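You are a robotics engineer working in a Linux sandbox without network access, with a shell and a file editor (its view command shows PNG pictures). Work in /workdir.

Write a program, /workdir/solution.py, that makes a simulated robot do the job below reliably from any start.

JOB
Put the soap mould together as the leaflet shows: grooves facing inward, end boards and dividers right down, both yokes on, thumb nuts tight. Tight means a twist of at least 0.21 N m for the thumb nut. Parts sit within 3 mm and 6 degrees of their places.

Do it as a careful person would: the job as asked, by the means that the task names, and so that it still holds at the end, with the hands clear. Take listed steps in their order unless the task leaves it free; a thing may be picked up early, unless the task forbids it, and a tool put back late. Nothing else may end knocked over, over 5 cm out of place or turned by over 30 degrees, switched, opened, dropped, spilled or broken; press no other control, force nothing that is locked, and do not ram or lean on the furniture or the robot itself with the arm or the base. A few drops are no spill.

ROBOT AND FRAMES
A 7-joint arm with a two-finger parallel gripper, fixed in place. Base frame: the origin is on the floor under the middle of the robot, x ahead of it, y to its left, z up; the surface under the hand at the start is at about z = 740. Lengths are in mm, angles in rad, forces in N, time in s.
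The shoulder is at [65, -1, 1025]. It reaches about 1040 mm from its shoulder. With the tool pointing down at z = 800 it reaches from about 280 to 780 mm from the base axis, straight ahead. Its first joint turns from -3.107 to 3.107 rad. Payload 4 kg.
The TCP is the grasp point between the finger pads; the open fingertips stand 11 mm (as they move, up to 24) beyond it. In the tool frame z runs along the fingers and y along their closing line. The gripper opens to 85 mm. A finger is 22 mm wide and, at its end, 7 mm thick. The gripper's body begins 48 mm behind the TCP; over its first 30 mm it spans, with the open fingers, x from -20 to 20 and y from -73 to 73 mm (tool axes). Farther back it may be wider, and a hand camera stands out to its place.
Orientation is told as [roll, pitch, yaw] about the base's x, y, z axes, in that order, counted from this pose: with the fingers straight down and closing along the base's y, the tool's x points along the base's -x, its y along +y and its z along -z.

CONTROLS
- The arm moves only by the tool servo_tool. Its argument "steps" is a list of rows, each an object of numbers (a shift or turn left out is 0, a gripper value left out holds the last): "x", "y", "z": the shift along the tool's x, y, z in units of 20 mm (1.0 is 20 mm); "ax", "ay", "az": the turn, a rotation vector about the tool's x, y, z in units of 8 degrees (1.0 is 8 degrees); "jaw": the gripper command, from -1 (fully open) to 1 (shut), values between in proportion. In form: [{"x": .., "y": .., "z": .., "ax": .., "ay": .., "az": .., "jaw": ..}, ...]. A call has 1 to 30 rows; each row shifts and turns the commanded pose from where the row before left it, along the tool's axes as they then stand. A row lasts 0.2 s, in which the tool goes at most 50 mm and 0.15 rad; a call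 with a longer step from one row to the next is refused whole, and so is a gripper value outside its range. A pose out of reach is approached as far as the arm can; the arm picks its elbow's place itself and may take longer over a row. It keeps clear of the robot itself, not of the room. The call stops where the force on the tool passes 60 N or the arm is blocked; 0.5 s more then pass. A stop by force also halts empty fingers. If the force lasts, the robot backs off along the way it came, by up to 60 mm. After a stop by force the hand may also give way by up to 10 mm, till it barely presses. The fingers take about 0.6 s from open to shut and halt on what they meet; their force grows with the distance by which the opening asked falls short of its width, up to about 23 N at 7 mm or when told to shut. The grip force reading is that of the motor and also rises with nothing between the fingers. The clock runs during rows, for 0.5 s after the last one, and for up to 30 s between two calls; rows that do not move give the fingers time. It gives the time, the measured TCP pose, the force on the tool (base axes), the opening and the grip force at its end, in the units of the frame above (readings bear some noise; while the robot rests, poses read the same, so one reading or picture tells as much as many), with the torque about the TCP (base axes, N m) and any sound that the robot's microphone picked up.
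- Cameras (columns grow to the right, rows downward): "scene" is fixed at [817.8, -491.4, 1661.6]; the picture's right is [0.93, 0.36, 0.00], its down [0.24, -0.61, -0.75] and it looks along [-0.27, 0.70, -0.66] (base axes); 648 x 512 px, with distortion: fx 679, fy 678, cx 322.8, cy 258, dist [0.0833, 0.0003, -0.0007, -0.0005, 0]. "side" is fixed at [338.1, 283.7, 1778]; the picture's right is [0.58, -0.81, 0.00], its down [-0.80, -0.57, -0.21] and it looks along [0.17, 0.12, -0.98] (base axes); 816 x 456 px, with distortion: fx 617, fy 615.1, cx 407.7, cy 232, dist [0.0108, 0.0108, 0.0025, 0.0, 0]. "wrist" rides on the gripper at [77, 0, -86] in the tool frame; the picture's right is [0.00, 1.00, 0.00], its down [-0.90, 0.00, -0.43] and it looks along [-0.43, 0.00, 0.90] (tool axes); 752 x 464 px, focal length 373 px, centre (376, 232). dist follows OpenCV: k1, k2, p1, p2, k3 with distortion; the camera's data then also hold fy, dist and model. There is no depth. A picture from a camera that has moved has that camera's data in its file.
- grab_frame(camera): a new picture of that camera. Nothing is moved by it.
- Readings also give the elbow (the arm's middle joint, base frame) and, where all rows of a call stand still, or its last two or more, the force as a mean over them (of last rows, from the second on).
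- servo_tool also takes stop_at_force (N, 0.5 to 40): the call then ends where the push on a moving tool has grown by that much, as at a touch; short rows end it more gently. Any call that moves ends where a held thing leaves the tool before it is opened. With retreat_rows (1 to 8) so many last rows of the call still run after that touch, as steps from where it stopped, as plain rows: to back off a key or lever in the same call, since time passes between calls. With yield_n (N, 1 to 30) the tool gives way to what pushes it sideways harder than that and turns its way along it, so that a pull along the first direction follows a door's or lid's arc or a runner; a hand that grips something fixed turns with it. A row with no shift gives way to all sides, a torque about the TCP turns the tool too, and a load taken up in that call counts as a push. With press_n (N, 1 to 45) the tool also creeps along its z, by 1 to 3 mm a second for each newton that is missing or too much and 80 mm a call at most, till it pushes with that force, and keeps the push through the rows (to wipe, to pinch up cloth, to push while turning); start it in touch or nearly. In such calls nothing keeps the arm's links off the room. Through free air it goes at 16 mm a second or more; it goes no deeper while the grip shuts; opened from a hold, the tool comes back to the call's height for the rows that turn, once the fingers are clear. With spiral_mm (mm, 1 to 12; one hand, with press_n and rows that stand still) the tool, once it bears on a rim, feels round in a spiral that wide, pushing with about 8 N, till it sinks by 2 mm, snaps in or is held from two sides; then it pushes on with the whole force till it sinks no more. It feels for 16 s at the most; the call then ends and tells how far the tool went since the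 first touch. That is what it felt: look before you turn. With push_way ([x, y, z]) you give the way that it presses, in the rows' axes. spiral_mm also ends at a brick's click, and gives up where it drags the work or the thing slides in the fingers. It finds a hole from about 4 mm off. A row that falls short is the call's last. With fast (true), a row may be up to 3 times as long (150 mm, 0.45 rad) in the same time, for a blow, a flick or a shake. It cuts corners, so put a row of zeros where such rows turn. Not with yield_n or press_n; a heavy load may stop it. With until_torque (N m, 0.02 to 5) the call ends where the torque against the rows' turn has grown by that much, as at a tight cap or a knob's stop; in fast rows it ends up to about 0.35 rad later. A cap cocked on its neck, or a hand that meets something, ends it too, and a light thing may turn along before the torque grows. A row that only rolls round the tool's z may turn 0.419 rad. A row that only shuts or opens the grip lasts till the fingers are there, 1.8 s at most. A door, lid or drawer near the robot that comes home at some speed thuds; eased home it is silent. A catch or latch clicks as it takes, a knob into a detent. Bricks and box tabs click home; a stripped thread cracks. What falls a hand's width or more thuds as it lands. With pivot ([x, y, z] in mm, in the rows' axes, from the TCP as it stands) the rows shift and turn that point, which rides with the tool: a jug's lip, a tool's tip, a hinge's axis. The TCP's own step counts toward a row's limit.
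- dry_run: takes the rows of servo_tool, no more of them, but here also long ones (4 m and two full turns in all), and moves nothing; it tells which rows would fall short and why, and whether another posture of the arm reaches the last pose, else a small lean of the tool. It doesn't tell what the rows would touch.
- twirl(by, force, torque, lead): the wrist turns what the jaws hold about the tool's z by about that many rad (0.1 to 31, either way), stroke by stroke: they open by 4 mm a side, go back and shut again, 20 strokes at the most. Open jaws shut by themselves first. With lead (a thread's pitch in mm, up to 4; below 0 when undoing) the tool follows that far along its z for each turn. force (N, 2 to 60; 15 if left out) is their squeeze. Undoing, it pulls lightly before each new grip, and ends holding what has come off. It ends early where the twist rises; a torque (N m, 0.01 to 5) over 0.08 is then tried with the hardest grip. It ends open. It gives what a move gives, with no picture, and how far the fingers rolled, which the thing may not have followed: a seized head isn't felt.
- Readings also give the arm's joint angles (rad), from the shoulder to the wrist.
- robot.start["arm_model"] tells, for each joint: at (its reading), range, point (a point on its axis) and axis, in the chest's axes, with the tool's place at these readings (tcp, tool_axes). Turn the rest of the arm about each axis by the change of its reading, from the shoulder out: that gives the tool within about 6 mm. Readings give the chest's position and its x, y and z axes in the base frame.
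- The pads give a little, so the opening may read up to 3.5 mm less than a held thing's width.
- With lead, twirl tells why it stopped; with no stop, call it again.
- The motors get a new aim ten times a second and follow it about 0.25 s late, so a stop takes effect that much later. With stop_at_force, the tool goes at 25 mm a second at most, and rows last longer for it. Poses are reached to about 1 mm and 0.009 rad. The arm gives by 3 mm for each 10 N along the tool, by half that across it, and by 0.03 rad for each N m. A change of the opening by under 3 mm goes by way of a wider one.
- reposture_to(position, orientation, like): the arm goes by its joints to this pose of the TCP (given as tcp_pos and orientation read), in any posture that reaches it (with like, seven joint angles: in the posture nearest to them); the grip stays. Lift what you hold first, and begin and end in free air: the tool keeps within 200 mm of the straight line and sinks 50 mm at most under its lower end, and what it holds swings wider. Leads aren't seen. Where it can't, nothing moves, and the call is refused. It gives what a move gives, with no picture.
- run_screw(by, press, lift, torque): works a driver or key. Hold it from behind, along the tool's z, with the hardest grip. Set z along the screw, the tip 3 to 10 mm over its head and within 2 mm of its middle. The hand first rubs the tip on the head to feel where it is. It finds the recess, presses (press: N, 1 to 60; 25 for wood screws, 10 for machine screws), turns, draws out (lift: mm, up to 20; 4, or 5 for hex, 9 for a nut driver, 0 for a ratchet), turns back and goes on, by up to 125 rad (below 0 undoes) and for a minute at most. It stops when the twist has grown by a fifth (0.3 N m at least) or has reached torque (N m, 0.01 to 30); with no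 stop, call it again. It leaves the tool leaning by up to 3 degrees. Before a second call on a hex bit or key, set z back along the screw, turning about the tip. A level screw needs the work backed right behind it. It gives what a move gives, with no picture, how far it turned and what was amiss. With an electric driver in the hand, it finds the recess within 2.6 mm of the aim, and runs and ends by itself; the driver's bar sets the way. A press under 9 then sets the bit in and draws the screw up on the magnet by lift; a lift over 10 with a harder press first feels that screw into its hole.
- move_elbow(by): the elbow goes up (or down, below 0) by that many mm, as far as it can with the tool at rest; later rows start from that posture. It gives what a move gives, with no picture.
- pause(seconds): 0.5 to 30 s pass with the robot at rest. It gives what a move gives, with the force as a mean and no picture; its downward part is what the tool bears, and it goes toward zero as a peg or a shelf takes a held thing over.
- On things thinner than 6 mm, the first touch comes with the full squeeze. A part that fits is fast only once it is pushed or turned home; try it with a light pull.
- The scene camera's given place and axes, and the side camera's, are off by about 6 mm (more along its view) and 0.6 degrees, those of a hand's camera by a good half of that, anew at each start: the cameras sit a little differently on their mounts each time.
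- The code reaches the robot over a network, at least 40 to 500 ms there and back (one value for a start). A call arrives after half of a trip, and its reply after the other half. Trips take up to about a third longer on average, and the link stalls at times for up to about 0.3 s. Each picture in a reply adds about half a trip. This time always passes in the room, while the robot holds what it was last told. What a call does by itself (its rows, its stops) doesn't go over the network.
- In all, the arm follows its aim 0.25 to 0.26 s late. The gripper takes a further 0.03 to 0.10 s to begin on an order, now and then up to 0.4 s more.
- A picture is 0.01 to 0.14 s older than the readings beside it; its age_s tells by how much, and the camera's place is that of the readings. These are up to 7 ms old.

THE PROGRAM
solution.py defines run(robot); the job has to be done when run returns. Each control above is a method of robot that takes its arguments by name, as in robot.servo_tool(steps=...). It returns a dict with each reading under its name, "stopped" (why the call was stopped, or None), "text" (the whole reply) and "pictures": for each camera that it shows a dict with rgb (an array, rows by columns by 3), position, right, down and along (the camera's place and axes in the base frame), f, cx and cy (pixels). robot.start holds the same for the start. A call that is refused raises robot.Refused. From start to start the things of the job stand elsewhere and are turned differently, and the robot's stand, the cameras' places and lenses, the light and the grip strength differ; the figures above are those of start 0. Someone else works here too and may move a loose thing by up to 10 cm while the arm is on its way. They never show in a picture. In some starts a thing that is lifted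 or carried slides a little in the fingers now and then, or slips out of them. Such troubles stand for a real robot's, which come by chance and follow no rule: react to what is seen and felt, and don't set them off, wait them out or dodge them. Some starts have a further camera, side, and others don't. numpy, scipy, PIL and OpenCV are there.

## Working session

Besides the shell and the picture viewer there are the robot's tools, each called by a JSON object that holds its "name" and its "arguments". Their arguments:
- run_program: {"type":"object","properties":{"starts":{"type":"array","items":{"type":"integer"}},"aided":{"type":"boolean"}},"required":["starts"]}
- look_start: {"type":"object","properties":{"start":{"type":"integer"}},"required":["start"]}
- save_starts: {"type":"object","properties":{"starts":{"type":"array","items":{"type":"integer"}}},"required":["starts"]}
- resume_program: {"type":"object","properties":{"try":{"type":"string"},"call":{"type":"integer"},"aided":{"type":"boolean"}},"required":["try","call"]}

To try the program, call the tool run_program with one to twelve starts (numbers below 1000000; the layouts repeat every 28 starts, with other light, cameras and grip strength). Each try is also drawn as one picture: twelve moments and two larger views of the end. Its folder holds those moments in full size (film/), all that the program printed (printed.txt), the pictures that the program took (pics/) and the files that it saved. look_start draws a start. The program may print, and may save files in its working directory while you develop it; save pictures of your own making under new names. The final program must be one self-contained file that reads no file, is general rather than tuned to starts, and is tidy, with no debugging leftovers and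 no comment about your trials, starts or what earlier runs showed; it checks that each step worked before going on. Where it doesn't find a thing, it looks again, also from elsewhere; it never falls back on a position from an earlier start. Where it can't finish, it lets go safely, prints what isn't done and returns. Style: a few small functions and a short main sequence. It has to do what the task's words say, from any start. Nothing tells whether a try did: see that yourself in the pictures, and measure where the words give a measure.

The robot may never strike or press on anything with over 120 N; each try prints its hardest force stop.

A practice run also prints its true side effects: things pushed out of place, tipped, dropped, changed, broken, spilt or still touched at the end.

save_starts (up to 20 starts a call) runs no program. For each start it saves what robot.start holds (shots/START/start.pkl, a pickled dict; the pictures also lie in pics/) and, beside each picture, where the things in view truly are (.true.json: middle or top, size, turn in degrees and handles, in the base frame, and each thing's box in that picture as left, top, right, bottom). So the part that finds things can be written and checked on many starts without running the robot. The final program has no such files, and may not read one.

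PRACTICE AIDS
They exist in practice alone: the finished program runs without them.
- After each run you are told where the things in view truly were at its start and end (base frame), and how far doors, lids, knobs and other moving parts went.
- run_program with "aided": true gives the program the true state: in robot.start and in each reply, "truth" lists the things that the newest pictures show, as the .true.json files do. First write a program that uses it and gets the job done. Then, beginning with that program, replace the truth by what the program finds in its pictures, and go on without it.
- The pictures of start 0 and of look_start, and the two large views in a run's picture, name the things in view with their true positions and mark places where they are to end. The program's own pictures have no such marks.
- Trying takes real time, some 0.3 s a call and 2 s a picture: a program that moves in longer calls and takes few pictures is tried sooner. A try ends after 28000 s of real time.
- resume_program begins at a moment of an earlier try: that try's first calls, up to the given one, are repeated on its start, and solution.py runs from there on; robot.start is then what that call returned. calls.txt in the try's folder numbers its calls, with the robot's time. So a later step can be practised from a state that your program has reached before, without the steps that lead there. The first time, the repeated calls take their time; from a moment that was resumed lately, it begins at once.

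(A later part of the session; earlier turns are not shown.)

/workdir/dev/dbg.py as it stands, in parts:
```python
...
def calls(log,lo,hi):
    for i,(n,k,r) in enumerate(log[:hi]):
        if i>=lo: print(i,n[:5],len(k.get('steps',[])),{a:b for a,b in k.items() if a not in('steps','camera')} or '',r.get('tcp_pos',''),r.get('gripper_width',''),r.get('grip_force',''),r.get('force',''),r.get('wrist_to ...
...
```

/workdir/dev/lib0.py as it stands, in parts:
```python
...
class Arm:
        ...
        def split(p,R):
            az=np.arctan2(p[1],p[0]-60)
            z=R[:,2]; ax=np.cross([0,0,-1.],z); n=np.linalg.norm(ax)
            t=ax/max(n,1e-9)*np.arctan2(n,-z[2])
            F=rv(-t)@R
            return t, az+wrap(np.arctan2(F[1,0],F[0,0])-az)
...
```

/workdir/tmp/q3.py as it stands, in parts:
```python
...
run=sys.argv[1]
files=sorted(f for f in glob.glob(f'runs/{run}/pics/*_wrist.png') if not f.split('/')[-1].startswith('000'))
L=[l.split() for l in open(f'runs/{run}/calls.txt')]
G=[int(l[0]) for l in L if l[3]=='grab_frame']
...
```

{"name": "run_program", "arguments": {"starts": [223,224,225,226,227]}}

```text
start 223: the program ran to its end; ended at 1154 s after 380 calls; force stops 0; side effects: none; picture: runs/049_start223/film.png
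truly, at the start (base frame, mm): grooved side middle [614.0, -241.0, 771.0], turned -136.0 degrees; end board middle [269.0, -590.0, 771.0], turned -135.0 degrees; divider middle [199.0, -661.0, 771.0], turned -135.0 degrees; clamp yoke middle [636.0, -53.0, 748.0], turned 179.0 degrees; grooved side middle [653.0, -280.0, 771.0], turned 44.0 degrees; end board middle [308.0, -629.0, 771.0], turned -135.0 degrees; divider middle [238.0, -700.0, 771.0], turned -135.0 degrees; clamp yoke middle [495.0, -187.0, 755.0], turned 150.0 degrees; thumb nut middle [246.0, -533.0, 759.0], turned 135.0 degrees; thumb nut middle [117.0, -585.0, 750.0], turned -163.0 degrees; mould base middle [411.0, -428.0, 791.0], turned -135.0 degrees; dividers board middle [234.0, -626.0, 746.0], turned -135.0 degrees
truly, at the end (base frame, mm): grooved side middle [385.0, -402.0, 789.0], turned -135.0 degrees; end board middle [455.0, -382.0, 797.0], turned -45.0 degrees; divider middle [395.0, -443.0, 797.0], turned -45.0 degrees; clamp yoke middle [474.0, -363.0, 818.0], turned 135.0 degrees; grooved side middle [436.0, -452.0, 789.0], turned 45.0 degrees; end board middle [365.0, -472.0, 797.0], turned -45.0 degrees; divider middle [425.0, -412.0, 797.0], turned -45.0 degrees; clamp yoke middle [346.0, -491.0, 818.0], turned 135.0 degrees; thumb nut middle [347.0, -491.0, 834.0], turned 81.0 degrees; thumb nut middle [474.0, -364.0, 834.0], turned 166.0 degrees; mould base middle [410.0, -428.0, 791.0], turned -135.0 degrees; dividers board middle [232.0, -624.0, 746.0], turned -135.0 degrees; mould leaflet middle [637.0, -641.0, 873.0], turned -138.0 degrees; sides board middle [614.0, -241.0, 746.0], turned -136.0 degrees
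Trying again: the clamp yoke is not where it was seen
The mould is together and both thumb nuts are tight.

start 224: the program ran to its end; ended at 1200 s after 375 calls; force stops 0; side effects: none; picture: runs/049_start224/film.png
truly, at the start (base frame, mm): grooved side middle [289.0, 640.0, 771.0], turned -42.0 degrees; end board middle [654.0, 263.0, 771.0], turned -46.0 degrees; divider middle [723.0, 191.0, 771.0], turned -46.0 degrees; clamp yoke middle [155.0, 570.0, 755.0], turned -142.0 degrees; grooved side middle [326.0, 681.0, 771.0], turned 138.0 degrees; end board middle [693.0, 301.0, 771.0], turned -46.0 degrees; divider middle [763.0, 229.0, 771.0], turned -46.0 degrees; clamp yoke middle [252.0, 465.0, 748.0], turned 130.0 degrees; thumb nut middle [538.0, 220.0, 750.0], turned 90.0 degrees; thumb nut middle [699.0, 127.0, 759.0], turned 111.0 degrees; mould base middle [499.0, 411.0, 791.0], turned -45.0 degrees
truly, at the end (base frame, mm): grooved side middle [472.0, 385.0, 789.0], turned -45.0 degrees; end board middle [453.0, 456.0, 797.0], turned 45.0 degrees; divider middle [514.0, 396.0, 797.0], turned 45.0 degrees; clamp yoke middle [562.0, 346.0, 818.0], turned -135.0 degrees; grooved side middle [524.0, 436.0, 789.0], turned 135.0 degrees; end board middle [543.0, 365.0, 797.0], turned 45.0 degrees; divider middle [483.0, 426.0, 797.0], turned 45.0 degrees; clamp yoke middle [435.0, 475.0, 818.0], turned 44.0 degrees; thumb nut middle [435.0, 475.0, 834.0], turned 80.0 degrees; thumb nut middle [562.0, 347.0, 834.0], turned 102.0 degrees; mould base middle [498.0, 411.0, 791.0], turned -45.0 degrees; dividers board middle [688.0, 227.0, 746.0], turned -46.0 degrees; mould leaflet middle [726.0, 624.0, 873.0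], turned -47.0 degrees; sides board middle [289.0, 640.0, 746.0], turned -42.0 degrees
truly, parts that move: shipping carton back wall turns from 90 (shut) to 0 (open) degrees: 178 at the start, 178 to 178 on the way, 178 at the end; shipping carton back bottom flap turns from 90 (shut) to 0 (open) degrees: 0 at the start, 0 to 0 on the way, 0 at the end; shipping carton back top flap turns from 90 (shut) to 0 (open) degrees: 0 at the start, 0 to 0 on the way, 0 at the end; shipping carton right top flap turns from 90 (shut) to 0 (open) degrees: -0 at the start, -0 to -0 on the way, -0 at the end
The mould is together and both thumb nuts are tight.

start 225: the program ran to its end; ended at 1144 s after 395 calls; force stops 0; side effects: none; picture: runs/049_start225/film.png
truly, at the start (base frame, mm): grooved side middle [657.0, 349.0, 771.0], turned -87.0 degrees; end board middle [658.0, -177.0, 771.0], turned -90.0 degrees; divider middle [658.0, -277.0, 771.0], turned -90.0 degrees; clamp yoke middle [518.0, 476.0, 755.0], turned -37.0 degrees; grooved side middle [712.0, 352.0, 771.0], turned 93.0 degrees; end board middle [713.0, -177.0, 771.0], turned -90.0 degrees; divider middle [713.0, -277.0, 771.0], turned -90.0 degrees; clamp yoke middle [605.0, 251.0, 757.0], turned -59.0 degrees; thumb nut middle [540.0, -108.0, 747.0], turned 162.0 degrees; thumb nut middle [542.0, -284.0, 754.0], turned -96.0 degrees
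truly, at the end (base frame, mm): grooved side middle [606.0, 37.0, 789.0], turned -90.0 degrees; end board middle [643.0, 101.0, 797.0], turned 0.0 degrees; divider middle [643.0, 16.0, 797.0], turned 0.0 degrees; clamp yoke middle [643.0, -52.0, 818.0], turned 0.0 degrees; grooved side middle [679.0, 37.0, 789.0], turned 90.0 degrees; end board middle [643.0, -26.0, 797.0], turned 0.0 degrees; divider middle [643.0, 59.0, 797.0], turned 0.0 degrees; clamp yoke middle [643.0, 127.0, 818.0], turned 0.0 degrees; thumb nut middle [642.0, 127.0, 834.0], turned 144.0 degrees; thumb nut middle [643.0, -53.0, 834.0], turned 61.0 degrees; mould base middle [643.0, 37.0, 791.0], turned -90.0 degrees; dividers board middle [657.0, -227.0, 746.0], turned -90.0 degrees; mould leaflet middle [954.0, 56.0, 873.0], turned -94.0 degrees
truly, parts that move: shipping carton back wall turns from 90 (shut) to 0 (open) degrees: 178 at the start, 178 to 178 on the way, 178 at the end; shipping carton back bottom flap turns from 90 (shut) to 0 (open) degrees: 0 at the start, 0 to 0 on the way, 0 at the end; shipping carton back top flap turns from 90 (shut) to 0 (open) degrees: 0 at the start, 0 to 0 on the way, 0 at the end; shipping carton right wall turns from 90 (shut) to 0 (open) degrees: 2 at the start, 2 to 2 on the way, 2 at the end
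The mould is together and both thumb nuts are tight.

start 226: the program ran to its end; ended at 1207 s after 399 calls; force stops 0; side effects: none; picture: runs/049_start226/film.png
truly, at the start (base frame, mm): grooved side middle [713.0, -152.0, 771.0], turned -138.0 degrees; end board middle [336.0, -513.0, 771.0], turned -140.0 degrees; divider middle [260.0, -577.0, 771.0], turned -140.0 degrees; clamp yoke middle [696.0, -38.0, 760.0], turned -153.0 degrees; grooved side middle [750.0, -192.0, 771.0], turned 42.0 degrees; end board middle [372.0, -555.0, 771.0], turned -140.0 degrees; divider middle [296.0, -619.0, 771.0], turned -140.0 degrees; clamp yoke middle [573.0, -158.0, 755.0], turned -9.0 degrees; thumb nut middle [274.0, -366.0, 747.0], turned -126.0 degrees; thumb nut middle [193.0, -528.0, 759.0], turned -69.0 degrees; dividers board middle [298.0, -545.0, 746.0], turned -140.0 degrees; mould base middle [482.0, -357.0, 791.0], turned -135.0 degrees
truly, at the end (base frame, mm): grooved side middle [456.0, -331.0, 789.0], turned -135.0 degrees; end board middle [526.0, -312.0, 797.0], turned -45.0 degrees; divider middle [467.0, -372.0, 797.0], turned -45.0 degrees; clamp yoke middle [545.0, -293.0, 818.0], turned 135.0 degrees; grooved side middle [507.0, -382.0, 789.0], turned 45.0 degrees; end board middle [436.0, -402.0, 797.0], turned -45.0 degrees; divider middle [497.0, -342.0, 797.0], turned -45.0 degrees; clamp yoke middle [419.0, -421.0, 818.0], turned -45.0 degrees; thumb nut middle [545.0, -294.0, 834.0], turned -155.0 degrees; thumb nut middle [418.0, -421.0, 834.0], turned -97.0 degrees; mould base middle [481.0, -357.0, 791.0], turned -135.0 degrees; dividers board middle [298.0, -545.0, 746.0], turned -140.0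 degrees; mould leaflet middle [692.0, -592.0, 873.0], turned -139.0 degrees; sides board middle [713.0, -152.0, 746.0], turned -138.0 degrees
Trying again: the thumb nut is not where it was seen
The mould is together and both thumb nuts are tight.

start 227: the program ran to its end; ended at 1198 s after 362 calls; force stops 0; side effects: none; picture: runs/049_start227/film.png
truly, at the start (base frame, mm): grooved side middle [700.0, -171.0, 771.0], turned -136.0 degrees; end board middle [340.0, -520.0, 771.0], turned -135.0 degrees; divider middle [269.0, -590.0, 771.0], turned -135.0 degrees; clamp yoke middle [726.0, -32.0, 753.0], turned 177.0 degrees; grooved side middle [738.0, -211.0, 771.0], turned 44.0 degrees; end board middle [379.0, -559.0, 771.0], turned -135.0 degrees; divider middle [308.0, -629.0, 771.0], turned -135.0 degrees; clamp yoke middle [588.0, -154.0, 760.0], turned -125.0 degrees; thumb nut middle [301.0, -426.0, 759.0], turned -3.0 degrees; thumb nut middle [223.0, -520.0, 759.0], turned -144.0 degrees; dividers board middle [305.0, -555.0, 746.0], turned -135.0 degrees; mould base middle [482.0, -357.0, 791.0], turned -135.0 degrees
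truly, at the end (base frame, mm): grooved side middle [456.0, -331.0, 789.0], turned -135.0 degrees; end board middle [527.0, -312.0, 797.0], turned -45.0 degrees; divider middle [466.0, -372.0, 797.0], turned -45.0 degrees; clamp yoke middle [417.0, -420.0, 818.0], turned 134.0 degrees; grooved side middle [507.0, -382.0, 789.0], turned 45.0 degrees; end board middle [435.0, -402.0, 797.0], turned -45.0 degrees; divider middle [496.0, -342.0, 797.0], turned -45.0 degrees; clamp yoke middle [546.0, -294.0, 818.0], turned 134.0 degrees; thumb nut middle [545.0, -294.0, 834.0], turned 21.0 degrees; thumb nut middle [417.0, -420.0, 834.0], turned 151.0 degrees; mould base middle [481.0, -357.0, 791.0], turned -135.0 degrees; dividers board middle [305.0, -556.0, 746.0], turned -135.0 degrees; mould leaflet middle [697.0, -578.0, 873.0], turned -134.0 degrees; sides board middle [701.0, -172.0, 746.0], turned -136.0 degrees
The mould is together and both thumb nuts are tight.
```

```bash
cd /workdir; cat > tmp/meas.py <<'E'
import numpy as np, cv2, glob
# base | side end div yoke | side end div yoke | nut nut  (x,y,turn)
D={215:"411 -428 -135|386 -402 -135|456 -382 -45|396 -443 -45|348 -491 -45|437 -453 45|366 -473 -45|426 -413 135|474 -365 -45|347 -492 0|475 -364 0",
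216:"410 -428 -135|386 -402 -135|456 -383 -45|396 -443 -45|346 -491 135|436 -453 45|366 -473 -45|426 -413 135|475 -364 135|474 -364 0|346 -491 0",
217:"446 -392 -135|420 -367 -135|491 -347 -44|432 -408 -45|383 -456 135|472 -418 45|402 -438 -44|461 -377 -45|510 -328 136|383 -456 0|510 -329 0",
218:"410 -427 -135|385 -401 -135|456 -382 -45|426 -413 -45|474 -364 -45|436 -453 45|365 -472 -45|396 -443 -45|347 -491 -45|474 -364 0|347 -491 0",
219:"375 -462 -135|349 -437 -135|420 -417 -45|360 -478 -45|312 -527 -45|400 -488 45|330 -508 -45|390 -447 -45|439 -398 135|311 -526 0|438 -399 0",
220:"517 -392 -135|492 -366 -135|563 -347 -45|502 -407 -45|454 -455 135|542 -417 45|472 -438 -45|533 -377 -45|581 -328 -45|453 -456 0|581 -329 0",
221:"410 -427 -135|385 -402 -135|456 -382 -45|396 -442 -45|348 -491 -45|436 -452 45|365 -472 -45|426 -412 -45|474 -363 135|347 -491 0|474 -364 0",
222:"375 -463 -135|350 -436 -135|420 -417 -45|360 -478 -45|311 -526 -46|400 -488 45|329 -507 -45|390 -447 -45|439 -399 135|311 -526 0|439 -399 0",
223:"410 -428 -135|385 -402 -135|455 -382 -45|395 -443 -45|474 -363 135|436 -452 45|365 -472 -45|425 -412 -45|346 -491 135|347 -491 0|474 -364 0",
224:"498 411 -45|472 385 -45|453 456 45|514 396 45|562 346 -135|524 436 135|543 365 45|483 426 45|435 475 44|435 475 0|562 347 0",
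225:"643 37 -90|606 37 -90|643 101 0|643 16 0|643 -52 0|679 37 90|643 -26 0|643 59 0|643 127 0|642 127 0|643 -53 0",
226:"481 -357 -135|456 -331 -135|526 -312 -45|467 -372 -45|545 -293 135|507 -382 45|436 -402 -45|497 -342 -45|419 -421 -45|545 -294 0|418 -421 0",
227:"481 -357 -135|456 -331 -135|527 -312 -45|466 -372 -45|417 -420 134|507 -382 45|435 -402 -45|496 -342 -45|546 -294 134|545 -294 0|417 -420 0"}
want=[(0,36),(64.1,0),(21.5,0),(90,0)]*2+[(90,0)]*2
ims=[]
for s,t in D.items():
    a=np.array([list(map(float,p.split())) for p in t.split('|')]); b=a[0]; c,n=np.cos(np.radians(b[2])),np.sin(np.radians(b[2]))
    loc=(a[1:,:2]-b[:2])@np.array([[c,-n],[n,c]]); err=np.linalg.norm(np.abs(loc)-want,axis=1)
    ang=np.abs((a[1:9,2]-b[2]+45)%90-45)
    run=sorted(glob.glob(f'runs/04[689]_start{s}'))[-1]
    print(s,'worst %.1f mm %.0f deg'%(err.max(),ang.max()),'twirls',open(run+'/calls.txt').read().count('twirl'),'same file',open(run+'/solution.py').read()==open('solution.py').read())
    im=cv2.resize(cv2.imread(sorted(glob.glob(run+'/pics/*_wrist.png'))[-1]),None,fx=.5,fy=.5); cv2.putText(im,str(s),(170,225),0,.6,(255,255,255),2); ims.append(im)
ims=ims[1:]
cv2.imwrite('tmp/ends.png',np.vstack([np.hstack(ims[i:i+4]) for i in (0,4,8)]))
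E
python3 tmp/meas.py; grep -c -E 'note\(|pickle|open\(' solution.py
```

```text
215 worst 0.9 mm 0 deg twirls 8 same file True
216 worst 1.6 mm 0 deg twirls 8 same file True
217 worst 1.5 mm 1 deg twirls 8 same file True
218 worst 1.4 mm 0 deg twirls 8 same file True
219 worst 1.5 mm 0 deg twirls 8 same file True
220 worst 0.9 mm 0 deg twirls 9 same file True
221 worst 1.7 mm 0 deg twirls 8 same file True
222 worst 1.6 mm 1 deg twirls 8 same file True
223 worst 1.6 mm 0 deg twirls 8 same file True
224 worst 1.4 mm 1 deg twirls 8 same file True
225 worst 1.1 mm 0 deg twirls 8 same file True
226 worst 1.7 mm 0 deg twirls 8 same file True
227 worst 1.5 mm 1 deg twirls 8 same file True
0
```

View /workdir/tmp/ends.png

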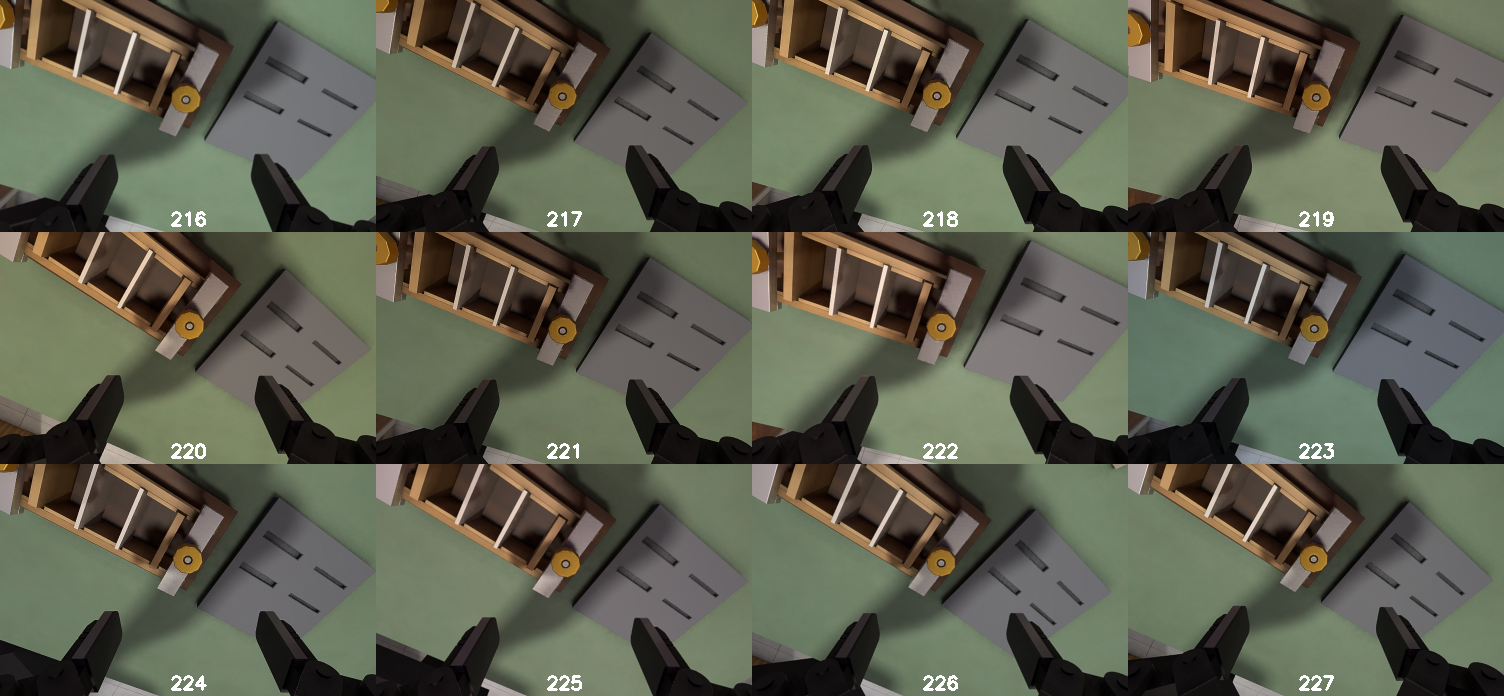

